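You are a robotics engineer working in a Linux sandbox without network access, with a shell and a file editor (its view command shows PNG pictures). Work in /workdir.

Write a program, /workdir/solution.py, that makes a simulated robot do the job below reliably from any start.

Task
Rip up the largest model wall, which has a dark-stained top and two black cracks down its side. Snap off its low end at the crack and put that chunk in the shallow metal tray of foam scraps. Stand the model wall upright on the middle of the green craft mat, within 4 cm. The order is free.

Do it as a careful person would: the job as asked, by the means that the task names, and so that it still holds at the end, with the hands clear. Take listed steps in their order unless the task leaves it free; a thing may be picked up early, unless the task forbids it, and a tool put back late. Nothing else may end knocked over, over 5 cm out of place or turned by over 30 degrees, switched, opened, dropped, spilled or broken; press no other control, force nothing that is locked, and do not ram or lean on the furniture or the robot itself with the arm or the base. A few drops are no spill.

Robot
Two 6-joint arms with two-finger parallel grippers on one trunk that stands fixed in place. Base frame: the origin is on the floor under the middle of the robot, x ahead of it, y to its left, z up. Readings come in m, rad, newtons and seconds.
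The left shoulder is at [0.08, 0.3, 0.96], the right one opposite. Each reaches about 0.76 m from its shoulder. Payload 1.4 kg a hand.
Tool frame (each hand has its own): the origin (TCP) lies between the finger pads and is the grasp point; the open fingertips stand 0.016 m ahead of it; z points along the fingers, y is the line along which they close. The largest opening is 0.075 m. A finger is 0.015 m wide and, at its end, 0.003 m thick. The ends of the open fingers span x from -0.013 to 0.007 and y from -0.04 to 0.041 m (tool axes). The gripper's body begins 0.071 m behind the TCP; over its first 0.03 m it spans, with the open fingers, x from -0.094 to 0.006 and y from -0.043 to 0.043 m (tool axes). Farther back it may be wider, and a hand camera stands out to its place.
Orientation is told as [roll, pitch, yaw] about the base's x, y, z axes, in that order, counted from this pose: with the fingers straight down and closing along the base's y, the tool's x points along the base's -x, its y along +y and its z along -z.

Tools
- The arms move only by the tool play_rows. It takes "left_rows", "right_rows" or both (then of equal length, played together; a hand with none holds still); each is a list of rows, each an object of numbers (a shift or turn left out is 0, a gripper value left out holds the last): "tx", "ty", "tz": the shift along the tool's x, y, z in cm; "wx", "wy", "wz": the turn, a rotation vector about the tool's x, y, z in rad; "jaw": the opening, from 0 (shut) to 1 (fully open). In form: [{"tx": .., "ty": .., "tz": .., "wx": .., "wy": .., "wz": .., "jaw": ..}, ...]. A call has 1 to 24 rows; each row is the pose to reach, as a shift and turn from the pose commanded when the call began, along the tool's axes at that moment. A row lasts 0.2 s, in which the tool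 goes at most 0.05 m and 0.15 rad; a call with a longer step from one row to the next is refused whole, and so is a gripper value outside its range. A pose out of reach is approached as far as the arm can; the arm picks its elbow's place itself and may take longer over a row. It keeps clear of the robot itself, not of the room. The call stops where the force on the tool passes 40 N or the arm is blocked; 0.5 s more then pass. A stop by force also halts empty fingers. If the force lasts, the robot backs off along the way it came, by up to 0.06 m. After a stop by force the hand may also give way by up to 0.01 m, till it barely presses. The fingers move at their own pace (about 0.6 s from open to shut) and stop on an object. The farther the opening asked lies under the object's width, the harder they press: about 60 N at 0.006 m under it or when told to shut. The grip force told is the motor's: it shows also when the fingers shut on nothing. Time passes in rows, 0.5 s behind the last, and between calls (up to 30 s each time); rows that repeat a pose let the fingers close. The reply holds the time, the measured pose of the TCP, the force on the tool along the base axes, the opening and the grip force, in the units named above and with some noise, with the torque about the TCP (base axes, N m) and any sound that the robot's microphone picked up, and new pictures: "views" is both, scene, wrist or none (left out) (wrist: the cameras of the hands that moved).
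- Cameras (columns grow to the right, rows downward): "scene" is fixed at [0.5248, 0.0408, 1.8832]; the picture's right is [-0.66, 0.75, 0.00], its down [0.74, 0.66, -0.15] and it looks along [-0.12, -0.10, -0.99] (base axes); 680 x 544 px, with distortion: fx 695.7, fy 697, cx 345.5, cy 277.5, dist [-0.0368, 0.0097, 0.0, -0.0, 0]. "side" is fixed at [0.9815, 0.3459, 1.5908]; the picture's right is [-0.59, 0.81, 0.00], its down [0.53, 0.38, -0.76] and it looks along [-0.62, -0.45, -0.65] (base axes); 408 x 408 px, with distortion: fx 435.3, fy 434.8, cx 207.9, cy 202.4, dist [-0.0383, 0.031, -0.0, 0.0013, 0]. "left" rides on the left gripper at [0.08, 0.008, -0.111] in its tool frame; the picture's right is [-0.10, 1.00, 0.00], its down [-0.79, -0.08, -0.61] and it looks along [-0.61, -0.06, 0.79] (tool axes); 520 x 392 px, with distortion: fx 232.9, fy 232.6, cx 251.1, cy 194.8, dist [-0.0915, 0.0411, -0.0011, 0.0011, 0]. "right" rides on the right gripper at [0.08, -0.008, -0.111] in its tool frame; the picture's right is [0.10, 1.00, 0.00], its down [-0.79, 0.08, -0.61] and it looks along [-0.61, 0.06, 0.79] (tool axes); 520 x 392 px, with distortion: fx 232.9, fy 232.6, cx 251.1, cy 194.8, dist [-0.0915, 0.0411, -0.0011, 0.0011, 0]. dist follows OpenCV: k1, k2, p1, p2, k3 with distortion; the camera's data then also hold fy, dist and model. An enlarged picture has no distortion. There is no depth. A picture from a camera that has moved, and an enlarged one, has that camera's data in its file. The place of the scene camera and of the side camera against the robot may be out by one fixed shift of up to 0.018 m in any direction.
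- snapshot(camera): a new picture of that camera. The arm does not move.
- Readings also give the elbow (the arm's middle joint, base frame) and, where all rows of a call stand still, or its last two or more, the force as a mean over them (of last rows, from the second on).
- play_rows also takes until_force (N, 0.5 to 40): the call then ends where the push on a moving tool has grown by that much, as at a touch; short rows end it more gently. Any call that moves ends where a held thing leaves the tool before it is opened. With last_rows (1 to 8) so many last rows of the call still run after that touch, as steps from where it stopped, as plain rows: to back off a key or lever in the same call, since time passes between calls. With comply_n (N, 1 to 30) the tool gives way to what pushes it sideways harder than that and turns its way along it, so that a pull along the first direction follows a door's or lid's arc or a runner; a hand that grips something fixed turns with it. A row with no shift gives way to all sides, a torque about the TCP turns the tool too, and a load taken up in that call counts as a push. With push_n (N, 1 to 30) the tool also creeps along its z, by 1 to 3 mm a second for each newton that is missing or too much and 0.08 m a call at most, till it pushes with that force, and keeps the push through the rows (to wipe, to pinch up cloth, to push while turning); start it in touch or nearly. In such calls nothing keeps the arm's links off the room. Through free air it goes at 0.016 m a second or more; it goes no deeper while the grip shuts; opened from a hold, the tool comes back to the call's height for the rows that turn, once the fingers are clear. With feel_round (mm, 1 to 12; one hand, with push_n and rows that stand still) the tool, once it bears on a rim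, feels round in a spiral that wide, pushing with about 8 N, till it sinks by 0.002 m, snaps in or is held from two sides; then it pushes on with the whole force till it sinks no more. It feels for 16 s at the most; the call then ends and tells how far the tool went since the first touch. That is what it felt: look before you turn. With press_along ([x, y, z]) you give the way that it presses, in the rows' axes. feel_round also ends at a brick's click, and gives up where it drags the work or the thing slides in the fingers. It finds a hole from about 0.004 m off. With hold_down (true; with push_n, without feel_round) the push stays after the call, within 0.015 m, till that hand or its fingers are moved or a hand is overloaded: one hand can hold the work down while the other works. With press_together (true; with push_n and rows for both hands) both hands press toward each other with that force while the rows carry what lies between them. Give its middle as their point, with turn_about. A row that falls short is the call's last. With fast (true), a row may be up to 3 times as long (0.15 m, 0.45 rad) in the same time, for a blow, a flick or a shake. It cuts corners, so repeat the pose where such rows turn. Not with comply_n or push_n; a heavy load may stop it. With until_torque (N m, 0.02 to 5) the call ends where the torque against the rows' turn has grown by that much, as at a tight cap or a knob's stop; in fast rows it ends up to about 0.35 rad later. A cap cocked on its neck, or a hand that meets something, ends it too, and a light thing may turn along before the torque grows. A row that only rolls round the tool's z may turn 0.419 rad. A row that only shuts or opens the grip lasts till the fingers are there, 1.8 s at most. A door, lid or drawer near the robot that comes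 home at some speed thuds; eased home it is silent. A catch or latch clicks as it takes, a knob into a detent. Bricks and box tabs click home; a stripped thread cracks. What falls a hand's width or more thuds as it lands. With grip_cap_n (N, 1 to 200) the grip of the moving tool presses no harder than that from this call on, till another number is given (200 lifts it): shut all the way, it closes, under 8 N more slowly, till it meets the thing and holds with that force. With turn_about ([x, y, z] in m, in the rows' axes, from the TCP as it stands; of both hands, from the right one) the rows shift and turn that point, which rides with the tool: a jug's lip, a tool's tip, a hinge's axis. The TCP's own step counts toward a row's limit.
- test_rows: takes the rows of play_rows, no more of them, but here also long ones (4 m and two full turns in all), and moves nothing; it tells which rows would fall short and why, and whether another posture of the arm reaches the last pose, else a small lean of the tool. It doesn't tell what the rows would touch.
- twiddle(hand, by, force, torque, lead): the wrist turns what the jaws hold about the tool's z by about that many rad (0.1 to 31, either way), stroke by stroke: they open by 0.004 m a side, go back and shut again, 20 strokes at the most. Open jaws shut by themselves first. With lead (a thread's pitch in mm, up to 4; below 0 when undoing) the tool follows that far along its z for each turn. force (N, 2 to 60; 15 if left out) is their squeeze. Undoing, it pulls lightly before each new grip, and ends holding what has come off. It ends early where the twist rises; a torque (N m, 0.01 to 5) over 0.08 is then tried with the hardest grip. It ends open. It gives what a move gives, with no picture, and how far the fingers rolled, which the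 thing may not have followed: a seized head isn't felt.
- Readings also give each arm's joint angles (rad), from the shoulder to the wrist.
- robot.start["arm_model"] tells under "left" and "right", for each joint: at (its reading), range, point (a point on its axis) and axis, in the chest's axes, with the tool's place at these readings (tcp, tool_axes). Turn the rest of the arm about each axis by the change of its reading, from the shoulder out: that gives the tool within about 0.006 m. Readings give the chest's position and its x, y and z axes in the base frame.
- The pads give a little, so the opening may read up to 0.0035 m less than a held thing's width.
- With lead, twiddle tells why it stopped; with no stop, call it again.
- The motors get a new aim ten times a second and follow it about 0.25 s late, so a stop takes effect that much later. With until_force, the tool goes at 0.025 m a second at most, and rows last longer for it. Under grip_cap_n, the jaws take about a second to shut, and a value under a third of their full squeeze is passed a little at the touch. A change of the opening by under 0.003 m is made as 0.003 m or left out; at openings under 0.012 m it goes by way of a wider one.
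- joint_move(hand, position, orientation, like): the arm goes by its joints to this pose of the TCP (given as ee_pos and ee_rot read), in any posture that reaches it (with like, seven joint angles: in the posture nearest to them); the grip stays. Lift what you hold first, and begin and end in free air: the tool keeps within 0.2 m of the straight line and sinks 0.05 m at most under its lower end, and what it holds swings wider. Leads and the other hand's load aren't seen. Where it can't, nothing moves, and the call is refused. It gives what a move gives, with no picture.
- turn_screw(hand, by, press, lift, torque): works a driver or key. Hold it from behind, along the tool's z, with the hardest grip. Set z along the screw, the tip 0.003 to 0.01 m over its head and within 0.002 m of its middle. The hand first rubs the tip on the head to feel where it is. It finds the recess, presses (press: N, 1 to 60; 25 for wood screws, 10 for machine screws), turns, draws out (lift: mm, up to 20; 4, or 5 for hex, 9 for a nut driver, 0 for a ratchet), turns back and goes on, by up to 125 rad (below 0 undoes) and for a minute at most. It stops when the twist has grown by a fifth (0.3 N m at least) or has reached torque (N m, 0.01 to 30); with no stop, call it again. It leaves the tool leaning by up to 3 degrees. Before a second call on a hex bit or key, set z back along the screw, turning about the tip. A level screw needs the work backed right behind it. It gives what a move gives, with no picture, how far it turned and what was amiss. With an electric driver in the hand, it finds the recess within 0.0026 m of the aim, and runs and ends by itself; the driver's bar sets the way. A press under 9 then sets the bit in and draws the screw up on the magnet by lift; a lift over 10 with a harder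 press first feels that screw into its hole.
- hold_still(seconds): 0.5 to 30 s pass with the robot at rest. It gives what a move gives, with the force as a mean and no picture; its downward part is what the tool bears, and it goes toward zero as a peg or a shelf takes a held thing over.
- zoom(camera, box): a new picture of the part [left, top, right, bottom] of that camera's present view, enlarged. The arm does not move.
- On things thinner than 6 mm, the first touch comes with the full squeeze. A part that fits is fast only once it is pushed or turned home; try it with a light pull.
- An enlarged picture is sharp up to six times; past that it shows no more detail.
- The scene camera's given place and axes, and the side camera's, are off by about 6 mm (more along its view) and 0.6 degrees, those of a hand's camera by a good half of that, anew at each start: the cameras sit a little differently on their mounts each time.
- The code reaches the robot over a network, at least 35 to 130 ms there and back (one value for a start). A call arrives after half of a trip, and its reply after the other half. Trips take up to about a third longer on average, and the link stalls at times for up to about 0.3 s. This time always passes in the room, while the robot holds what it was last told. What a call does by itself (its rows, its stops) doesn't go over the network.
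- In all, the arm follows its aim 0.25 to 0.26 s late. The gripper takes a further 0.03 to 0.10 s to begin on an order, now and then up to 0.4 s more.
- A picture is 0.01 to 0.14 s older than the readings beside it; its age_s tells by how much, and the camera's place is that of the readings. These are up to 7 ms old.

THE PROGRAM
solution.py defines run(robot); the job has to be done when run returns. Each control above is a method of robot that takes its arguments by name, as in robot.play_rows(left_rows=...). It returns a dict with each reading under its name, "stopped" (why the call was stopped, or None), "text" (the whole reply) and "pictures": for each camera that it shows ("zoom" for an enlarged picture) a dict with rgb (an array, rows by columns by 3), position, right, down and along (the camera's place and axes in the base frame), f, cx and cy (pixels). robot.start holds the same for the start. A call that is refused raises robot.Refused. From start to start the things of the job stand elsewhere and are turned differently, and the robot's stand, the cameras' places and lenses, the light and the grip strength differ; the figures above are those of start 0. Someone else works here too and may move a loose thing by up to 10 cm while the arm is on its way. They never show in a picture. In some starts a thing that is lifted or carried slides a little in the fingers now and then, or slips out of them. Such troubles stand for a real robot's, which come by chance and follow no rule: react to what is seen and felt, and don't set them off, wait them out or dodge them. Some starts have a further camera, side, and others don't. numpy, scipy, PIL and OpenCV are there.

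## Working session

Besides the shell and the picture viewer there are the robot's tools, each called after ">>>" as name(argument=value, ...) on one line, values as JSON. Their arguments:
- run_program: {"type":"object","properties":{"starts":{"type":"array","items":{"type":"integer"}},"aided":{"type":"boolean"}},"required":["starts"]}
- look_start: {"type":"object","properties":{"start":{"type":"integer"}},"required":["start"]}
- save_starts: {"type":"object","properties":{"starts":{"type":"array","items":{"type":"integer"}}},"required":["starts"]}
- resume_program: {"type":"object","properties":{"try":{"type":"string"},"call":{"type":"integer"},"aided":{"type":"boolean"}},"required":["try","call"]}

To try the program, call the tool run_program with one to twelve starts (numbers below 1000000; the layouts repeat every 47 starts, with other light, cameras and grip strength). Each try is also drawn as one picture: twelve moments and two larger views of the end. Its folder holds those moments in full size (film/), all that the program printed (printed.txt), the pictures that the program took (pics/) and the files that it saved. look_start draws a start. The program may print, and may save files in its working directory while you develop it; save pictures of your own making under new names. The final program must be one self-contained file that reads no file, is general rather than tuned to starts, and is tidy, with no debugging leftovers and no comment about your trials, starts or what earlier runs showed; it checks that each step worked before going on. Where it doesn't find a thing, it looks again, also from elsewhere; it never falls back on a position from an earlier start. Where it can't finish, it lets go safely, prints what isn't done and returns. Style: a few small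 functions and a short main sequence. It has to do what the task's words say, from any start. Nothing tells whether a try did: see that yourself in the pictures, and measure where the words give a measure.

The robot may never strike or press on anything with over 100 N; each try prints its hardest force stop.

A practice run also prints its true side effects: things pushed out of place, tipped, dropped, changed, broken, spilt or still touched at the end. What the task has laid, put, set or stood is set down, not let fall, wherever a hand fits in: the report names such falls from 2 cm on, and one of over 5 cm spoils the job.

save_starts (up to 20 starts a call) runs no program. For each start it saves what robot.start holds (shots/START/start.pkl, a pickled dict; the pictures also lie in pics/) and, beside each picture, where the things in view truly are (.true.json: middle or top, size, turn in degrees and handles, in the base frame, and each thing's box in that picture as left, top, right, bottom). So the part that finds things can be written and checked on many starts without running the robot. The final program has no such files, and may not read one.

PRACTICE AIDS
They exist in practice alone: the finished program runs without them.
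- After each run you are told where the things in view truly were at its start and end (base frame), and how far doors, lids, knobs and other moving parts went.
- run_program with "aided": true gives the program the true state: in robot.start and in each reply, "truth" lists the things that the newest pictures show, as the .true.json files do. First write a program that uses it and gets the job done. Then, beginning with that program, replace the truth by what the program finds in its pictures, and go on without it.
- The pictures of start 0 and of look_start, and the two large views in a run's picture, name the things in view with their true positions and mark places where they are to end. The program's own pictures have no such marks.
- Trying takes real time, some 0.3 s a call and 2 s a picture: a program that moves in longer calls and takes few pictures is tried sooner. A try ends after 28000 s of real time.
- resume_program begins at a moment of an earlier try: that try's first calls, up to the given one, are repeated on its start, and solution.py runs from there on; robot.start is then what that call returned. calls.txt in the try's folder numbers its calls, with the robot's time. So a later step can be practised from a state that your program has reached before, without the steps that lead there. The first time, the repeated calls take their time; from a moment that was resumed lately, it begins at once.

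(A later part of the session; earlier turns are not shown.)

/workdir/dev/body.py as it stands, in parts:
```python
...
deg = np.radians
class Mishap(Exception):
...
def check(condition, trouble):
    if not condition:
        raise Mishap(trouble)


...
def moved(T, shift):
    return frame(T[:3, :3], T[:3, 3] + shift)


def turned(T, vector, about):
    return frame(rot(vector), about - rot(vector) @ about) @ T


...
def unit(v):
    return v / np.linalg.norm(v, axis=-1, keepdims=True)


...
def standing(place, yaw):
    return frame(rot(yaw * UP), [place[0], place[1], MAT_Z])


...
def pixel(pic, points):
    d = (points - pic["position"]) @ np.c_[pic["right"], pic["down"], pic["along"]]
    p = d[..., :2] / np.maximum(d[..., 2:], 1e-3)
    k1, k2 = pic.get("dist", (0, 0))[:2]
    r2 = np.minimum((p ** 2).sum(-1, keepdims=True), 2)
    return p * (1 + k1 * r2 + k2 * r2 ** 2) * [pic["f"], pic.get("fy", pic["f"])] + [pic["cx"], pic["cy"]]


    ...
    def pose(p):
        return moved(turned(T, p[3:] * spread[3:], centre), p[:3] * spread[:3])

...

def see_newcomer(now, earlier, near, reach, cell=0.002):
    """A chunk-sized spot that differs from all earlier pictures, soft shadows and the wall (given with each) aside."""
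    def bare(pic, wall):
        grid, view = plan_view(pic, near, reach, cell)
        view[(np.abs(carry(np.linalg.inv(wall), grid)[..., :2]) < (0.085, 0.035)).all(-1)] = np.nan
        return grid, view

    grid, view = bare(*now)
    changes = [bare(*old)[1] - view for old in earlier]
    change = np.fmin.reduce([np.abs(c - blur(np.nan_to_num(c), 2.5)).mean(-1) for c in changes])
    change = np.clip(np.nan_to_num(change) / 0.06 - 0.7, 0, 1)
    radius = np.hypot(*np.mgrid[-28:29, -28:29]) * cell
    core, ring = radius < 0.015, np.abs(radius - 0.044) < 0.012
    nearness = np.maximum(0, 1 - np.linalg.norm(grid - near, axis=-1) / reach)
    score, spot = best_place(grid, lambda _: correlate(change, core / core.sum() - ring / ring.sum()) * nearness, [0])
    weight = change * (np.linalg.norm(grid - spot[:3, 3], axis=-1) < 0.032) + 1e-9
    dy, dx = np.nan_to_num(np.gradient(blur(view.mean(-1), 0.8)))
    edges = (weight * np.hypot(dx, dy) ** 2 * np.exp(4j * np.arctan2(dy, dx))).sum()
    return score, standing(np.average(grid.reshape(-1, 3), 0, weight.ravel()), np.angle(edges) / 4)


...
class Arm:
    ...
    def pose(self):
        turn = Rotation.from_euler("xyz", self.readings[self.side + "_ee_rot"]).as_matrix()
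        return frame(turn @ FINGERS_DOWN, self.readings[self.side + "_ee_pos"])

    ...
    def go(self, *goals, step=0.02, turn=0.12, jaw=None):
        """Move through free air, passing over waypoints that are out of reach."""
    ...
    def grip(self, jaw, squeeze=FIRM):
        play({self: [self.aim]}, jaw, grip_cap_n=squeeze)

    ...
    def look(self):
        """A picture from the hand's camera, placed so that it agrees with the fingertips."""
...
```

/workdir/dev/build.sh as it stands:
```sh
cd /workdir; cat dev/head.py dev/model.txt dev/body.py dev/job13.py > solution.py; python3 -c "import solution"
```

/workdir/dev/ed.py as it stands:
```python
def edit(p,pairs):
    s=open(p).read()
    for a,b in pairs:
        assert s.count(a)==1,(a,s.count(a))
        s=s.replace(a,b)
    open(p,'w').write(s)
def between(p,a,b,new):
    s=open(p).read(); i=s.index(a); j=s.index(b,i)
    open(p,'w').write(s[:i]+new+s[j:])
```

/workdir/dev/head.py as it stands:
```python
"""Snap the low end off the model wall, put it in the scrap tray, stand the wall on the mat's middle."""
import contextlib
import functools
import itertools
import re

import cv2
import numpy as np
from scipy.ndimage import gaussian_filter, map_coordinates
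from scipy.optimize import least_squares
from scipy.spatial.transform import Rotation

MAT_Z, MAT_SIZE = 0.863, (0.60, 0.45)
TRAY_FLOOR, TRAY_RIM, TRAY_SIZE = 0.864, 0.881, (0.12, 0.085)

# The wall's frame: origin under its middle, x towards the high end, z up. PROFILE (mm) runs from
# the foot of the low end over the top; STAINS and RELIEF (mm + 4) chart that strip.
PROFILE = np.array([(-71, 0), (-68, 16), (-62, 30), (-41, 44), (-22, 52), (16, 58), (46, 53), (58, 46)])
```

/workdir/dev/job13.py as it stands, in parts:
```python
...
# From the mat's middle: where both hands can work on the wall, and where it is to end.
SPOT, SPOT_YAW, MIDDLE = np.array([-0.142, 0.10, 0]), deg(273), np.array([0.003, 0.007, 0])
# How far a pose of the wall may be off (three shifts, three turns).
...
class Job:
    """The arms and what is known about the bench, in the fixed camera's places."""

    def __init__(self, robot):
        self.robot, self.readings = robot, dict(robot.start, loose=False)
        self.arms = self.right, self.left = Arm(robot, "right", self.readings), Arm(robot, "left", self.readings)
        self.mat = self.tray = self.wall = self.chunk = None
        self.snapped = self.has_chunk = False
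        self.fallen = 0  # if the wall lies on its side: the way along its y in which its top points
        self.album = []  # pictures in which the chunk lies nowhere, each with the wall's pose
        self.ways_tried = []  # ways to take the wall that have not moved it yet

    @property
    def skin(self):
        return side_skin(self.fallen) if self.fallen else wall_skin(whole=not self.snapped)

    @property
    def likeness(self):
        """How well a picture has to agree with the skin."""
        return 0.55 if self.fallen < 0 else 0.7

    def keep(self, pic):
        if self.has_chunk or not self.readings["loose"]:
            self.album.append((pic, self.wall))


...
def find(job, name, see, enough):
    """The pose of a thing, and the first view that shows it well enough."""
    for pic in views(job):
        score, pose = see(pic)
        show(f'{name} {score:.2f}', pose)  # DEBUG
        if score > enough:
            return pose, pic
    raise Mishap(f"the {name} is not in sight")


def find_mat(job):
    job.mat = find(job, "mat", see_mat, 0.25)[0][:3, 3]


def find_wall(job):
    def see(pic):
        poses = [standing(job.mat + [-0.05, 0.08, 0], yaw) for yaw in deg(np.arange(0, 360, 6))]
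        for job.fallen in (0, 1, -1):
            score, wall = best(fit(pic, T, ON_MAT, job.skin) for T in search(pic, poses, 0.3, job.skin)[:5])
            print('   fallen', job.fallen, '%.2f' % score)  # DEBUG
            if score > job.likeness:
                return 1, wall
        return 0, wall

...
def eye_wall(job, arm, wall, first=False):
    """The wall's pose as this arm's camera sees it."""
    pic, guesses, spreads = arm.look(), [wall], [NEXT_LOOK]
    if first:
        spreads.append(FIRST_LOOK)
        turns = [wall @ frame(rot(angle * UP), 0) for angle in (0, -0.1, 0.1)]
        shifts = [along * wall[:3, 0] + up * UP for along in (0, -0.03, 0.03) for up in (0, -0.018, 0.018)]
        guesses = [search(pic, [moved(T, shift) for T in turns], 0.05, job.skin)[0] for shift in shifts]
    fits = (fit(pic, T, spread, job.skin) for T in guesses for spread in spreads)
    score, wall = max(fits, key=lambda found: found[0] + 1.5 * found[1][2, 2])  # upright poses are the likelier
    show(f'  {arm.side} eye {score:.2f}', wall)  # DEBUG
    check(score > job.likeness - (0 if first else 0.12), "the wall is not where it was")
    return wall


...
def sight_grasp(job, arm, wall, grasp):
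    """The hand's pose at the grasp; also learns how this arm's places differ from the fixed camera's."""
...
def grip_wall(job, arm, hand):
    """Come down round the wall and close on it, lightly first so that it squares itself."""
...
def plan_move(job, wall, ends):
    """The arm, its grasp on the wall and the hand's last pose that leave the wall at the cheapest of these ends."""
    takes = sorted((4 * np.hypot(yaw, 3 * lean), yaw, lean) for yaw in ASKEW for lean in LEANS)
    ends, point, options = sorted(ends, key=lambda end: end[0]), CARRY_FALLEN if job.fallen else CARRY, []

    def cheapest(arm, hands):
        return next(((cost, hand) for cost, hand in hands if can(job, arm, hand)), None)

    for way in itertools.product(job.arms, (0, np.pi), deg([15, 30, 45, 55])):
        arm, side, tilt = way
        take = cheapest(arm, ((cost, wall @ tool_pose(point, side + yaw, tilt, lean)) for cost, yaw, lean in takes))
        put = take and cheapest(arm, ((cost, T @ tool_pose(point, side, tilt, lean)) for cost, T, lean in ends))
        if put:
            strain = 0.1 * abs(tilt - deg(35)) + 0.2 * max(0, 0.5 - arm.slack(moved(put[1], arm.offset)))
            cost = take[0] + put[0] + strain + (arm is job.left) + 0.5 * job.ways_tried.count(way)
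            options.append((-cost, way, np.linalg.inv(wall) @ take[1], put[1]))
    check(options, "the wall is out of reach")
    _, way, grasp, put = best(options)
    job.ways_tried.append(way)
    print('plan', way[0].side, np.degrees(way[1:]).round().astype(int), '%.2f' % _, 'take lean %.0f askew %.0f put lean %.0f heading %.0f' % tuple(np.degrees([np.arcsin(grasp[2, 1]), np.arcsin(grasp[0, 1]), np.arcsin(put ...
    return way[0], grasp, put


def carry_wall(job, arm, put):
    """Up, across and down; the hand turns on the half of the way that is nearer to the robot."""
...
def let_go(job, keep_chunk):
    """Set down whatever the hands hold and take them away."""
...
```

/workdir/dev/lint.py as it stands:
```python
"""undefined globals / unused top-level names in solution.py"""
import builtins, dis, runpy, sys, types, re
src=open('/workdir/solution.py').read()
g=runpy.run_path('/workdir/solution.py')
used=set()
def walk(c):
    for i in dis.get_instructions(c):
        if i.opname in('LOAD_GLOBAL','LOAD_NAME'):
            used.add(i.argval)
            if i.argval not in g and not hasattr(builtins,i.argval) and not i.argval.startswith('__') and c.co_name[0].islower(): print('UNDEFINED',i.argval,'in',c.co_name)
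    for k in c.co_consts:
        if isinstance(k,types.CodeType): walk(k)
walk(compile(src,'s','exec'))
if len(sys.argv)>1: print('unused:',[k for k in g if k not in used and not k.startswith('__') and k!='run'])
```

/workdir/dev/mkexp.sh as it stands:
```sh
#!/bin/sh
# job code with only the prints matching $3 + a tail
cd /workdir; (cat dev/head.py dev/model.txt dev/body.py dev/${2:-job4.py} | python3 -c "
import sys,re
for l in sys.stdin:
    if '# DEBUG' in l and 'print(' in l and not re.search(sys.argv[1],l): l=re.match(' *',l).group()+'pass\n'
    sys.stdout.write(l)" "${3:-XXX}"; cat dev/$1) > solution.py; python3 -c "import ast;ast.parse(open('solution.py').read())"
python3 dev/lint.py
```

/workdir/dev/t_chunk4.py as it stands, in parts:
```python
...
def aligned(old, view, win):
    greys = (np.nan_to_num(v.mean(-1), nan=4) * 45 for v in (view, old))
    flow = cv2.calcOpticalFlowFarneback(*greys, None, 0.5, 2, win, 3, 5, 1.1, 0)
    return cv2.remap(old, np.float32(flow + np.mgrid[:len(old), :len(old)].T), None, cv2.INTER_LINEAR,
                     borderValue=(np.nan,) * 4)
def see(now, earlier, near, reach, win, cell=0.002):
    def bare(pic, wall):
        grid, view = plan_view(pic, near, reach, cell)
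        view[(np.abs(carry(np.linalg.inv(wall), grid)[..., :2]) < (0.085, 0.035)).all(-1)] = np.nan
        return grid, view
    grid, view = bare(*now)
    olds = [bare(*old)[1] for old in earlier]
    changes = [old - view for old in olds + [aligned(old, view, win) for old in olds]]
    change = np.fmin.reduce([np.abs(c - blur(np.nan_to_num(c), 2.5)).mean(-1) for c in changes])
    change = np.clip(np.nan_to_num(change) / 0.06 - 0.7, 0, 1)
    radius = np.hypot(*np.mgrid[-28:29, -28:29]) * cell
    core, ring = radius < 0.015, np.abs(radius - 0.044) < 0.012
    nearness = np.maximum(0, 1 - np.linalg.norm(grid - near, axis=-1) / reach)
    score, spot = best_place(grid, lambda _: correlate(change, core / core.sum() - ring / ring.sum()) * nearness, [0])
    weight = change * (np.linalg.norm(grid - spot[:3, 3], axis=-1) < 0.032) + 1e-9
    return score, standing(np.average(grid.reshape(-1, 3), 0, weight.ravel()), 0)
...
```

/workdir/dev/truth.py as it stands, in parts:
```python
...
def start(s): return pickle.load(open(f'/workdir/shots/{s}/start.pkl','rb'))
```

```bash
cd /workdir && python3 - <<'E'
import sys; sys.path.insert(0,'dev')
from ed import *
edit('dev/body.py',[
("def see_newcomer(now,",'''def aligned(old, view):
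    """An earlier plan view, warped so that things which have only been nudged lie as they do in the present one."""
    greys = (45 * np.nan_to_num(v.mean(-1), nan=4) for v in (view, old))
    source = cv2.calcOpticalFlowFarneback(*greys, None, 0.5, 2, 31, 3, 5, 1.1, 0) + np.indices(old.shape[:2]).T
    return cv2.remap(old, np.float32(source), None, cv2.INTER_LINEAR, borderValue=(np.nan,) * 4)


def see_newcomer(now,'''),
("""    changes = [bare(*old)[1] - view for old in earlier]
""","""    olds = [bare(*old)[1] for old in earlier]
    changes = [old - view for old in olds + [aligned(old, view) for old in olds]]
""")])
edit('dev/job13.py',[("np.array([0.003, 0.007, 0])","np.array([0.003, 0.005, 0])"),
("cost = take[0] + put[0] + strain + (arm is job.left) + 0.5 * job.ways_tried.count(way)",
 "cost = take[0] + put[0] + strain + (arm is job.left) + (tilt > deg(50)) + 0.5 * job.ways_tried.count(way)")])
E
sh dev/build.sh; cat dev/t_chunk2.py | head -40; grep -l "practice drop" runs/*/printed.txt; grep -l "picked" runs/*/log.txt
```

```text
import sys; sys.path.insert(0,'dev')
from rp import *
def fw(pic,mat,skin):
    poses=[S.standing(mat+[-0.05,0.08,0],y) for y in S.deg(np.arange(0,360,6))]
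    return S.best(S.fit(pic,T,S.ON_MAT,skin) for T in S.search(pic,poses,0.3,skin)[:5])[1]
ims=[]
for run,olds,news in (('063_start2',['006','044'],[('151',(.47,.03)),('168',(.482,.054))]),('063_start4',['006','035'],[('140',(.42,.07)),('166',(.49,.21))])):
    L=lambda n: load(f'runs/{run}/pics/{n}_scene')
    mat=S.see_mat(L(olds[0]))[1][:3,3]
    earlier=[(L(n),fw(L(n),mat,full)) for n in olds]
    for n,near in news:
        pic=L(n); sc,T=S.see_newcomer((pic,fw(pic,mat,cut)),earlier,np.r_[near,.875],.35)
        print(run,n,'%.2f'%sc,s(T))
        im=cv2.resize(pic['rgb'],None,fx=5,fy=5,interpolation=cv2.INTER_CUBIC)
        P=(S.pixel(pic,S.carry(T,np.array([(1,1,.6),(1,-1,.6),(-1,-1,.6),(-1,1,.6)])*.02))*5+2).astype(np.int32)
        cv2.polylines(im,[P],True,(0,255,0),1); c=P.mean(0).astype(int)
        ims.append(im[c[1]-170:c[1]+170,c[0]-170:c[0]+170,::-1])
cv2.imwrite('dev/tmp.png',np.hstack(ims))
runs/063_start2/printed.txt
runs/063_start4/printed.txt
runs/063_start5/printed.txt
runs/070_start121/printed.txt
runs/070_start122/printed.txt
runs/070_start123/printed.txt
runs/070_start124/printed.txt
runs/067_start113/log.txt
runs/070_start121/log.txt
runs/070_start122/log.txt
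runs/070_start123/log.txt
runs/070_start124/log.txt
runs/075_start150/log.txt
runs/075_start151/log.txt
```

```bash
cd /workdir && python3 dev/t_chunk2.py; cp solution.py /tmp/new.py; cat dev/head.py dev/model.txt dev/body_v9.py dev/job12.py > solution.py; python3 dev/t_chunk2.py; sh dev/mkexp.sh x11.py job13.py '.'
```

```text
063_start2 151 0.73 [476  55 863] [0 0 7]
063_start2 168 0.59 [467  85 863] [  0   0 -35]
063_start4 140 0.79 [429  96 863] [ 0  0 10]
063_start4 166 0.65 [497 208 863] [  0   0 -30]
063_start2 151 0.79 [477  54 863] [0 0 7]
063_start2 168 0.66 [467  85 863] [  0   0 -35]
063_start4 140 0.84 [429  96 863] [0 0 9]
063_start4 166 0.63 [497 208 863] [  0   0 -31]
```

>>> run_program(starts=[141,144,154,156])

```text
start 141: the program ran to its end; ended at 483 s after 293 calls; force stops 0; side effects: none; picture: runs/084_start141/film.png
truly, at the start (base frame, m): cracked wall end middle [0.461, -0.107, 0.881], turned -20.0 degrees; scrap tray middle [0.518, 0.143, 0.871], turned 83.0 degrees; model wall middle [0.521, -0.131, 0.896], turned -20.0 degrees; middle of the craft mat top [0.612, -0.254, 0.863], turned 90.0 degrees; red paint brush middle [0.409, -0.232, 0.867], turned 91.0 degrees; white paint bottle middle [0.458, 0.308, 0.909], turned 77.0 degrees; black paint bottle middle [0.45, 0.25, 0.909], turned 65.0 degrees; grey paint bottle middle [0.45, 0.366, 0.909], turned 89.0 degrees; lid middle [0.458, 0.308, 0.953], turned 77.0 degrees; lid middle [0.45, 0.25, 0.953], turned 65.0 degrees; lid middle [0.45, 0.366, 0.953], turned 89.0 degrees; umber paint bottle middle [0.458, 0.424, 0.909], turned 101.0 degrees; lid middle [0.458, 0.424, 0.953], turned 101.0 degrees; ochre paint bottle middle [0.45, 0.482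, 0.909], turned 113.0 degrees; lid middle [0.45, 0.482, 0.953], turned 113.0 degrees; foam offcut middle [0.534, 0.181, 0.869], turned -7.0 degrees
truly, at the end (base frame, m): cracked wall end middle [0.562, -0.283, 0.88], turned 46.0 degrees; scrap tray middle [0.518, 0.143, 0.871], turned 83.0 degrees; model wall middle [0.606, -0.237, 0.895], turned 46.0 degrees; middle of the craft mat top [0.612, -0.254, 0.863], turned 90.0 degrees; lid middle [0.45, 0.366, 0.953], turned 89.0 degrees; lid middle [0.458, 0.308, 0.953], turned 77.0 degrees; lid middle [0.458, 0.424, 0.953], turned 101.0 degrees; grey paint bottle middle [0.45, 0.366, 0.909], turned 89.0 degrees; lid middle [0.45, 0.25, 0.953], turned 65.0 degrees; lid middle [0.45, 0.482, 0.953], turned 113.0 degrees; white paint bottle middle [0.458, 0.308, 0.909], turned 77.0 degrees; umber paint bottle middle [0.458, 0.424, 0.909], turned 101.0 degrees; black paint bottle middle [0.45, 0.25, 0.909], turned 65.0 degrees; ochre paint bottle middle [0.45, 0.482, 0.909], turned 113.0 degrees; red paint brush middle [0.39, -0.232, 0.867], turned 91.0 degrees; dryer heat switch middle [0.52, -0.434, 0.902], slid to 0.01 (shut 0.0, open 0.02)
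truly, parts that move: dryer heat switch slides from 0 (shut) to 20 (open) mm: 10 at the start, 10 to 10 on the way, 10 at the end
Trouble: stopped in row 6 (right hand): the held thing left the tool; the commanded pose is now the measured one
Trouble: stopped in row 6 (right hand): the held thing left the tool; the commanded pose is now the measured one
RESULT 0 344.6
RESULT 0 482.9

start 144: the program ran to its end; ended at 231 s after 145 calls; force stops 0; side effects: none; picture: runs/084_start144/film.png
truly, at the start (base frame, m): cracked wall end middle [0.448, -0.134, 0.882], turned -8.0 degrees; scrap tray middle [0.485, 0.156, 0.871], turned -179.0 degrees; model wall middle [0.512, -0.144, 0.896], turned -8.0 degrees; middle of the craft mat top [0.562, -0.254, 0.863], turned 90.0 degrees; red paint brush middle [0.359, -0.232, 0.867], turned 91.0 degrees; dryer heat switch middle [0.481, -0.424, 0.902], slid to 0.01 (shut 0.0, open 0.02); lid middle [0.4, 0.482, 0.953], turned 113.0 degrees; craft mat middle [0.562, -0.254, 0.861], turned 90.0 degrees; lid middle [0.408, 0.424, 0.953], turned 101.0 degrees; lid middle [0.4, 0.366, 0.953], turned 89.0 degrees; dryer speed switch middle [0.487, -0.476, 0.91], slid to 0.0 (shut 0.0, open 0.02); ochre paint bottle middle [0.4, 0.482, 0.909], turned 113.0 degrees; umber paint bottle middle [0.408, 0.424, 0.909], turned 101.0 degrees; grey paint bottle middle [0.4, 0.366, 0.909], turned 89.0 degrees; lid middle [0.408, 0.308, 0.953], turned 77.0 degrees; square palette middle [0.498, -0.088, 0.864], turned 90.0 degrees
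truly, at the end (base frame, m): cracked wall end middle [0.378, -0.217, 0.867], turned -176.0 degrees; scrap tray middle [0.485, 0.156, 0.871], turned -179.0 degrees; model wall middle [0.56, -0.243, 0.895], turned 179.0 degrees; middle of the craft mat top [0.562, -0.254, 0.863], turned 90.0 degrees; lid middle [0.4, 0.366, 0.953], turned 89.0 degrees; lid middle [0.408, 0.308, 0.953], turned 77.0 degrees; grey paint bottle middle [0.4, 0.366, 0.909], turned 89.0 degrees; lid middle [0.4, 0.25, 0.953], turned 65.0 degrees; white paint bottle middle [0.408, 0.308, 0.909], turned 77.0 degrees; umber paint bottle middle [0.408, 0.424, 0.909], turned 101.0 degrees; lid middle [0.4, 0.482, 0.953], turned 113.0 degrees; black paint bottle middle [0.4, 0.25, 0.909], turned 65.0 degrees; ochre paint bottle middle [0.4, 0.482, 0.909], turned 113.0 degrees; red paint brush middle [0.358, -0.232, 0.867], turned 92.0 degrees; dryer heat switch middle [0.481, -0.424, 0.902], slid to 0.01 (shut 0.0, open 0.02); dryer speed switch middle [0.487, -0.476, 0.91], slid to 0.0 (shut 0.0, open 0.02)
truly, parts that move: dryer heat switch slides from 0 (shut) to 20 (open) mm: 10 at the start, 10 to 10 on the way, 10 at the end; dryer speed switch slides from 0 (shut) to 20 (open) mm: 0 at the start, 0 to 0 on the way, 0 at the end
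RESULT 0 79.8
RESULT 0 230.5

start 154: the program ran to its end; ended at 167 s after 96 calls; force stops 0; side effects: wall tipped; picture: runs/084_start154/film.png
truly, at the start (base frame, m): cracked wall end middle [0.598, -0.078, 0.88], turned -138.0 degrees; scrap tray middle [0.517, 0.207, 0.871], turned 11.0 degrees; model wall middle [0.55, -0.122, 0.895], turned -138.0 degrees; middle of the craft mat top [0.562, -0.204, 0.863], turned 90.0 degrees; black paint bottle middle [0.4, 0.3, 0.909], turned 65.0 degrees; foam offcut middle [0.48, 0.21, 0.869], turned -79.0 degrees; lid middle [0.4, 0.3, 0.953], turned 65.0 degrees; foam offcut middle [0.491, 0.182, 0.869], turned -79.0 degrees; dryer heat switch middle [0.481, -0.374, 0.902], slid to 0.01 (shut 0.0, open 0.02); red paint brush middle [0.359, -0.182, 0.867], turned 91.0 degrees; foam offcut middle [0.38, 0.082, 0.861], turned 140.0 degrees; white paint bottle middle [0.408, 0.358, 0.909], turned 77.0 degrees; dryer speed switch middle [0.487, -0.426, 0.91], slid to 0.0 (shut 0.0, open 0.02); lid middle [0.408, 0.358, 0.953], turned 77.0 degrees; foam offcut middle [0.558, 0.203, 0.869], turned -79.0 degrees; small model wall middle [0.52, 0.33, 0.889], turned -84.0 degrees
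truly, at the end (base frame, m): cracked wall end middle [0.483, -0.101, 0.881], turned -54.0 degrees; scrap tray middle [0.517, 0.207, 0.871], turned 11.0 degrees; model wall middle [0.533, -0.144, 0.881], turned -54.0 degrees; middle of the craft mat top [0.562, -0.204, 0.863], turned 90.0 degrees; lid middle [0.408, 0.358, 0.953], turned 77.0 degrees; lid middle [0.4, 0.416, 0.953], turned 89.0 degrees; lid middle [0.4, 0.3, 0.953], turned 65.0 degrees; white paint bottle middle [0.408, 0.358, 0.909], turned 77.0 degrees; lid middle [0.408, 0.474, 0.953], turned 101.0 degrees; grey paint bottle middle [0.4, 0.416, 0.909], turned 89.0 degrees; black paint bottle middle [0.4, 0.3, 0.909], turned 65.0 degrees; umber paint bottle middle [0.408, 0.474, 0.909], turned 101.0 degrees; lid middle [0.4, 0.532, 0.953], turned 113.0 degrees; dryer heat switch middle [0.481, -0.374, 0.902], slid to 0.01 (shut 0.0, open 0.02); dryer speed switch middle [0.487, -0.426, 0.91], slid to 0.0 (shut 0.0, open 0.02); ochre paint bottle middle [0.4, 0.532, 0.909], turned 113.0 degrees
truly, parts that move: dryer heat switch slides from 0 (shut) to 20 (open) mm: 10 at the start, 10 to 10 on the way, 10 at the end; dryer speed switch slides from 0 (shut) to 20 (open) mm: 0 at the start, 0 to 0 on the way, 0 at the end
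Trouble: the wall is not where it was
Trouble: the wall is not where it was
Trouble: the wall is not where it was
Trouble: stopped in row 9 (right hand): the held thing left the tool; the commanded pose is now the measured one
Not done: practice cut

start 156: the program ran to its end; ended at 257 s after 167 calls; force stops 0; side effects: wall tipped; picture: runs/084_start156/film.png
truly, at the start (base frame, m): cracked wall end middle [0.397, -0.17, 0.88], turned 6.0 degrees; scrap tray middle [0.47, 0.18, 0.871], turned 180.0 degrees; model wall middle [0.461, -0.164, 0.895], turned 6.0 degrees; middle of the craft mat top [0.562, -0.204, 0.863], turned 90.0 degrees; foam offcut middle [0.43, 0.191, 0.869], turned 90.0 degrees; black paint bottle middle [0.4, 0.3, 0.909], turned 65.0 degrees; lid middle [0.4, 0.3, 0.953], turned 65.0 degrees; dryer heat switch middle [0.481, -0.374, 0.902], slid to 0.01 (shut 0.0, open 0.02); foam offcut middle [0.5, 0.2, 0.869], turned 90.0 degrees; foam offcut middle [0.505, 0.17, 0.869], turned 90.0 degrees; red paint brush middle [0.359, -0.182, 0.867], turned 91.0 degrees; foam offcut middle [0.38, 0.082, 0.861], turned 140.0 degrees; white paint bottle middle [0.408, 0.358, 0.909], turned 77.0 degrees; dryer speed switch middle [0.487, -0.426, 0.91], slid to 0.0 (shut 0.0, open 0.02); lid middle [0.408, 0.358, 0.953], turned 77.0 degrees; small model wall middle [0.52, 0.33, 0.889], turned -84.0 degrees
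truly, at the end (base frame, m): cracked wall end middle [0.549, -0.218, 0.906], turned 140.0 degrees; scrap tray middle [0.47, 0.18, 0.871], turned 180.0 degrees; model wall middle [0.498, -0.177, 0.893], turned 140.0 degrees; middle of the craft mat top [0.562, -0.204, 0.863], turned 90.0 degrees; lid middle [0.408, 0.358, 0.953], turned 77.0 degrees; lid middle [0.4, 0.416, 0.953], turned 89.0 degrees; lid middle [0.4, 0.3, 0.953], turned 65.0 degrees; white paint bottle middle [0.408, 0.358, 0.909], turned 77.0 degrees; lid middle [0.408, 0.474, 0.953], turned 101.0 degrees; grey paint bottle middle [0.4, 0.416, 0.909], turned 89.0 degrees; black paint bottle middle [0.4, 0.3, 0.909], turned 65.0 degrees; dryer heat switch middle [0.452, -0.407, 0.902], slid to 0.01 (shut 0.0, open 0.02); umber paint bottle middle [0.408, 0.474, 0.909], turned 101.0 degrees; lid middle [0.4, 0.532, 0.953], turned 113.0 degrees; dryer speed switch middle [0.475, -0.454, 0.91], slid to 0.0 (shut 0.0, open 0.02); ochre paint bottle middle [0.4, 0.532, 0.909], turned 113.0 degrees
truly, parts that move: dryer heat switch slides from 0 (shut) to 20 (open) mm: 10 at the start, 10 to 10 on the way, 10 at the end; dryer speed switch slides from 0 (shut) to 20 (open) mm: 0 at the start, 0 to 0 on the way, 0 at the end
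RESULT 0 123.5
Trouble: stopped in row 6 (right hand): the held thing left the tool; the commanded pose is now the measured one
Trouble: the fingers missed the wall
Trouble: the wall is not where it was
Trouble: the wall is not where it was
Not done: practice cut
```

```bash
cd /workdir && for s in 154 156 141; do echo == $s; grep -v "probe\|  t=\|cal " runs/084_start$s/log.txt | cut -c1-140 | awk '/out of reach/{n++; next} /fallen/{f=f " " $3; next} {if(n) print "   (" n " short)"; n=0; print $0 f; f=""}' | head -64; done
```

```text
== 154
mat 0.50 [ 545 -190  863] [ 0  0 98]
=== tip 1
wall 1.00 [ 537 -114  863] [   0    0 -137] 0.97
plan right [ 0 30] -0.36 take lean -0 askew 0 put lean 48 heading 157
  right eye 0.89 [ 557 -115  863] [   1    2 -138]
  right eye 0.86 [ 555 -117  863] [   1    2 -138]
   gripped 0.0364
   carried [-1. -0. 33.]
   sink [-2 -2 -5 -5 -6 -5 -4 -2 -1] lag 9 3.1 9.3 41.8
=== recover 44.3
wall 1.00 [ 454 -197  862] [  1   1 170] 0.49 0.81
plan right [ 0 30] 0.01 take lean -0 askew 0 put lean -72 heading 299
  right eye 0.67 [ 493 -202  848] [  1   6 167]
Trouble: the wall is not where it was
wall 1.00 [ 454 -197  862] [  1   1 170] 0.49 0.81
plan right [ 0 15] -0.01 take lean 0 askew 0 put lean -72 heading 284
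  right eye 0.73 [ 486 -202  846] [  3   6 167]
wall 1.00 [ 454 -197  862] [  1   1 170] 0.49 0.81
  right eye 0.74 [ 484 -201  848] [  3   6 167]
  right eye 0.73 [ 488 -204  847] [  3   8 167]
   gripped 0.0606
   carried [-2. -1. 39.]
   sink [-4 -2 -1] lag 4 1.6 9.1 100.2
wall 1.00 [ 512 -153  862] [  0  -1 -64] 0.49 0.82
plan right [180  30] -0.89 take lean 0 askew -10 put lean 72 heading 61
  right eye 0.68 [ 538 -180  844] [  0  -6 -64]
Trouble: the wall is not where it was
wall 1.00 [ 512 -153  862] [  0  -1 -64] 0.48 0.82
plan right [180  30] -1.39 take lean -0 askew -10 put lean 72 heading 61
  right eye 0.68 [ 539 -180  844] [  1  -6 -64]
Trouble: the wall is not where it was
wall 1.00 [ 512 -153  862] [  0  -1 -64] 0.49 0.82
plan right [180  15] -1.46 take lean 7 askew 0 put lean 72 heading 76
  right eye 0.78 [ 535 -166  852] [  1  -4 -65]
  right eye 0.79 [ 535 -170  850] [  1  -6 -64]
   gripped 0.065
   !! 158.7 ['right'] ['stopped in row 9 (right hand): the held thing left the tool; the commanded pose is now the measured one']
Trouble: stopped in row 9 (right hand): the held thing left the tool; the commanded pose is now the measured one
Not done: practice cut
== 156
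mat 0.56 [ 555 -205  863] [ 0  0 96]
=== tip -1
wall 1.00 [ 457 -165  863] [0 0 6] 0.97
plan right [180  30] -0.01 take lean -0 askew 0 put lean 48 heading 177
  right eye 0.92 [ 468 -157  867] [ 0 -4  8]
  right eye 0.89 [ 467 -158  866] [ 0 -3  8]
   gripped 0.0363
   carried [-2.  0. 39.]
   sink [-5 -3 -4 -4 -5 -5 -4 -5 -5 -2 -1] lag 14 3.7 9.1 37.7
=== recover 39.6
wall 1.00 [ 517 -222  863] [0 0 8] 0.44 0.55 0.77
plan right [180  30] 0.01 take lean -0 askew -0 put lean -72 heading 299
  right eye 0.77 [ 525 -218  870] [-1 -2 10]
  right eye 0.75 [ 524 -218  869] [-1 -2 10]
   gripped 0.0615
   carried [-1.  1. 38.]
   sink [-4 -5 -5 -3 -2 -1] lag 6 3.0 8.6 74.5
wall 1.00 [ 489 -156  863] [ 0 -1 99] 0.96
plan right [ 0 30] -1.63 take lean 7 askew 10 put lean 0 heading 180
  right eye 0.91 [ 497 -150  863] [ -1   0 100]
  right eye 0.86 [ 495 -149  863] [ -1   0 100]
   gripped 0.0363
   carried [-3.  2. 39.]
   sink [-6 -6 -3 -4 -5 -5 -5 -4 -3 -1] lag 11 4.5 8.8 117.9
wall 1.00 [ 555 -197  863] [  0  -1 178] 0.95
RESULT 0 123.5
=== tip 1
wall 1.00 [ 555 -197  863] [  0  -1 178] 0.95
plan right [ 0 30] -0.09 take lean -0 askew 0 put lean 48 heading 137
  right eye 0.87 [ 562 -191  870] [  0   2 179]
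  right eye 0.85 [ 564 -193  868] [  0   3 179]
   gripped 0.0363
   carried [-2.  1. 32.]
   sink [ 1 -3 -3 -5 -5 -4 -4 -5 -4 -2  0] lag 11 4.8 9.0 156.1
=== recover 158.5
wall 1.00 [ 491 -191  862] [  1  -2 151] 0.45 0.77
plan right [ 0 30] 0.00 take lean -0 askew 0 put lean -72 heading 299
  right eye 0.72 [ 518 -194  851] [  4   7 149]
wall 1.00 [ 491 -191  862] [  1  -2 151] 0.44 0.77
  right eye 0.73 [ 518 -193  850] [  2   7 152]
  right eye 0.74 [ 522 -196  854] [  1   8 151]
   gripped 0.06
   !! 190.2 ['right'] ['stopped in row 6 (right hand): the held thing left the tool; the commanded pose is now the measured one']
Trouble: stopped in row 6 (right hand): the held thing left the tool; the commanded pose is now the measured one
wall 1.00 [ 488 -183  862] [  2  -2 141] 0.49 0.76
plan right [ 0 15] 0.00 take lean 0 askew 0 put lean -72 heading 284
  right eye 0.81 [ 507 -186  850] [  4   9 141]
  right eye 0.80 [ 512 -186  850] [  2  10 142]
   gripped 0.0363
Trouble: the fingers missed the wall
   sink [0 0] lag 17 8.8 9.0 218.2
wall 0.00 [474 -55 863] [-1  0 36] 0.52 0.55 0.36
wall 1.00 [ 516 -173  863] [  2   0 144] 0.50 0.50 0.75
plan right [ 0 15] -0.50 take lean 0 askew 0 put lean 72 heading 76
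  right eye 0.30 [ 549 -238  858] [ -1   1 134]
Trouble: the wall is not where it was
wall 0.00 [474 -55 863] [-1  0 35] 0.52 0.56 0.36
wall 1.00 [ 516 -173  863] [  2   0 144] 0.53 0.51 0.75
plan right [ 0 30] -0.69 take lean -0 askew 0 put lean 72 heading 61
  right eye 0.29 [493 -94 853] [  1   0 142]
Trouble: the wall is not where it was
Not done: practice cut
== 141
mat 0.54 [ 605 -250  863] [ 0  0 96]
=== tip -1
wall 1.00 [ 519 -132  863] [  1   0 -20] 0.97
plan right [180  30] -0.06 take lean 0 askew 0 put lean 48 heading 157
  right eye 0.88 [ 524 -128  861] [  4   0 -20]
  right eye 0.87 [ 524 -128  861] [  5  -1 -20]
   gripped 0.0361
   carried [-0. -1. 41.]
   sink [-6 -5 -4 -1 -1] lag 11 3.8 10.3 34.1
=== recover 36.5
wall 1.00 [ 518 -217  863] [ 0  0 -1] 0.46 0.61 0.77
plan right [180  30] 0.03 take lean -0 askew 0 put lean -72 heading 299
  right eye 0.72 [ 519 -212  863] [ 1  0 -1]
  right eye 0.71 [ 519 -214  863] [ 0  0 -1]
   gripped 0.0617
   carried [-4. -2. 35.]
   sink [-2 -4 -4 -4 -6 -5 -4 -2  1] lag 7 4.7 7.9 76.3
wall 1.00 [ 584 -198  863] [ 0  0 92] 0.43 0.62 0.75
plan right [180  30] -1.59 take lean -7 askew 10 put lean -72 heading 299
  right eye 0.76 [ 587 -193  864] [-1 -1 92]
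  right eye 0.73 [ 586 -193  863] [-1 -1 92]
   gripped 0.063
   carried [-2.  1. 38.]
   sink [-6 -4 -5 -4 -6 -4 -1 -1] lag 7 4.0 9.0 116.4
wall 1.00 [ 581 -199  863] [ 0  0 94] 0.43 0.62 0.76
plan right [180  30] -1.59 take lean -7 askew 10 put lean -72 heading 299
  right eye 0.75 [ 584 -194  864] [-1 -1 94]
  right eye 0.73 [ 583 -194  862] [-1 -1 94]
   gripped 0.0622
   carried [-2.  1. 39.]
   sink [-6 -2 -1 -2] lag 6 3.3 9.8 155.5
wall 1.00 [ 584 -168  863] [  0   0 120] 0.43 0.62 0.74
plan right [ 0 30] -1.38 take lean 7 askew 10 put lean 72 heading 61
  right eye 0.69 [ 585 -166  861] [  0  -1 120]
  right eye 0.61 [ 585 -167  862] [  0  -1 119]
   gripped 0.0624
   carried [ 0. -1. 54.]
   sink [-4 -5 -6 -6 -5 -4 -6 -4 -4  0] lag 6 3.1 8.9 199.2
wall 1.00 [ 520 -207  863] [ 0  0 86] 0.43 0.62 0.76
plan right [180  30] 0.03 take lean 0 askew -0 put lean -72 heading 299
  right eye 0.75 [ 522 -203  864] [ 0 -1 86]
  right eye 0.75 [ 521 -203  864] [ 0 -1 86]
   gripped 0.0617
   !! 229.8 ['right'] ['stopped in row 6 (right hand): the held thing left the tool; the commanded pose is now the measured one']
Trouble: stopped in row 6 (right hand): the held thing left the tool; the commanded pose is now the measured one
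wall 1.00 [ 519 -197  863] [ 0  0 85] 0.43 0.62 0.76
plan right [180  30] -0.47 take lean -0 askew 0 put lean -72 heading 299
  right eye 0.76 [ 522 -192  863] [ 0 -1 85]
  right eye 0.74 [ 521 -193  863] [ 0 -1 85]
   gripped 0.0619
   !! 257.8 ['right'] ['stopped in row 6 (right hand): the held thing left the tool; the commanded pose is now the measured one']
Trouble: stopped in row 6 (right hand): the held thing left the tool; the commanded pose is now the measured one
wall 1.00 [ 515 -188  863] [ 0  0 90] 0.42 0.62 0.74
plan right [180  15] -0.69 take lean -0 askew 10 put lean -72 heading 284
  right eye 0.73 [ 518 -183  862] [-1 -1 88]
  right eye 0.72 [ 517 -183  862] [-1 -1 89]
   gripped 0.0624
   carried [-5.  1. 37.]
   sink [-2 -5 -5 -6 -4 -5 -2 -1] lag 6 4.9 8.8 295.5
wall 1.00 [ 529 -201  863] [  0   0 101] 0.96
plan right [ 0 30] -1.27 take lean 0 askew 18 put lean 0 heading 180
  right eye 0.81 [ 529 -199  859] [ 1 -1 99]
  right eye 0.79 [ 532 -201  859] [ 0  0 99]
   gripped 0.0361
```

```bash
cd /workdir
python3 - <<'E'
import sys; sys.path.insert(0,'dev')
from ed import *
edit('dev/job13.py',[
("""    @property
    def likeness(self):
        \"\"\"How well a picture has to agree with the skin.\"\"\"
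        return 0.55 if self.fallen < 0 else 0.7

""",""),
("        for job.fallen in (0, 1, -1):\n","        for job.fallen, enough in ((0, 0.7), (1, 0.7), (-1, 0.55)):\n"),
("if score > job.likeness:","if score > enough:"),
("check(score > job.likeness - (0 if first else 0.12),","check(score > (0.7 if first and not job.fallen else 0.58),"),
])
E
cat > dev/x15.py <<'E'

_print = print
def print(*a, **k):
    with open('log.txt', 'a') as f:
        _print(*a, file=f)
    if str(a[0]).startswith(('Not done', 'RESULT')):
        _print(*a)
P = dict(roll=64, level=True)
def ends_rolled(job):
    rolled = turned(np.eye(4), [job.fallen * deg(P['roll']), 0, 0], np.array([0, -job.fallen * 0.03, 0]))
    return [(cost + abs(turn) + 4 * x, standing(job.mat + [x, 0.05, 0], turn - job.fallen * np.pi / 2) @ T, 0)
            for cost, T in ((0, rolled), (3, np.eye(4))) for x in (-0.08, -0.02, 0.03)
            for turn in deg(np.arange(-60, 61, 15))]

def tip(job, way, rng):
    wall = find_wall(job)
    rolled = turned(np.eye(4), [-way * deg(48), 0, 0], np.array([0, way * 0.018, 0]))
    place = job.mat + [rng.uniform(-0.11, -0.06), rng.uniform(0.06, 0.08), 0]
    ends = [(rng.random(), standing(place, yaw) @ rolled, 0) for yaw in deg(np.arange(0, 360, 20))]
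    arm, grasp, put = plan_move(job, wall, ends)
    grip_wall(job, arm, sight_grasp(job, arm, wall, grasp))
    carry_wall(job, arm, moved(put, arm.offset))
    arm.grip(1)
    job.ways_tried.clear()

def watch(job, arm):
    for cam in ('scene', 'side'):
        if cam in arm.robot.start['pictures']:
            u, v = pixel(arm.robot.start['pictures'][cam], arm.pose[:3, 3] - arm.offset)
            r = 70 if cam == 'scene' else 55
            H, W = arm.robot.start['pictures'][cam]['rgb'].shape[:2]
            arm.robot.zoom(camera=cam, box=[int(max(0, u - r)), int(max(0, v - r)), int(min(W, u + r)), int(min(H, v + r))])

def roll_up(job):
    wall = job.wall
    arm, grasp, put = plan_move(job, wall, ends_rolled(job))
    grip_wall(job, arm, sight_grasp(job, arm, wall, grasp))
    width = arm.opening
    carry_wall(job, arm, moved(put, arm.offset))
    job.ways_tried.clear()
    if abs(put[2, 1]) < 0.6:
        return 'flat'
    watch(job, arm)
    high = (arm.pose - moved(put, arm.offset))[2, 3]
    if P['level']:
        arm.go(moved(arm.aim, -0.035 * unit(arm.aim[:3, 2] * [1, 1, 0])), step=0.008)
    return 'lean %.0f tilt %.0f width %.1f high %.0f' % (np.degrees(np.arcsin(put[2, 1])), np.degrees(np.arcsin(-grasp[2, 0])), 1e3 * width, 1e3 * high)

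def run(robot):
    job = Job(robot)
    rng = np.random.default_rng(int(robot.start['pictures']['scene']['rgb'].sum()))
    find_mat(job)
    for arm in job.arms:
        arm.look()
    trials = list(TRIALS); troubles = 0
    while trials and troubles < 5:
        try:
            find_wall(job)
            if not job.fallen:
                tip(job, rng.choice([1, 1, -1]), rng)
                continue
            P.update(trials[0]); was = job.fallen
            note = roll_up(job)
            find_wall(job)
            if note != 'flat':
                print('RESULT', *trials.pop(0).values(), note, 'side', was, '->', job.fallen or 'UP')
        except (Mishap, robot.Refused) as e:
            print('RESULT trouble', job.fallen, str(e)[:60]); troubles += 1
            let_go(job, False)
TRIALS = [dict(roll=r, level=True) for r in (64, 58, 70, 64, 58, 70)]
E
sh dev/mkexp.sh x15.py job13.py '.'
```

```text
(no output)
```

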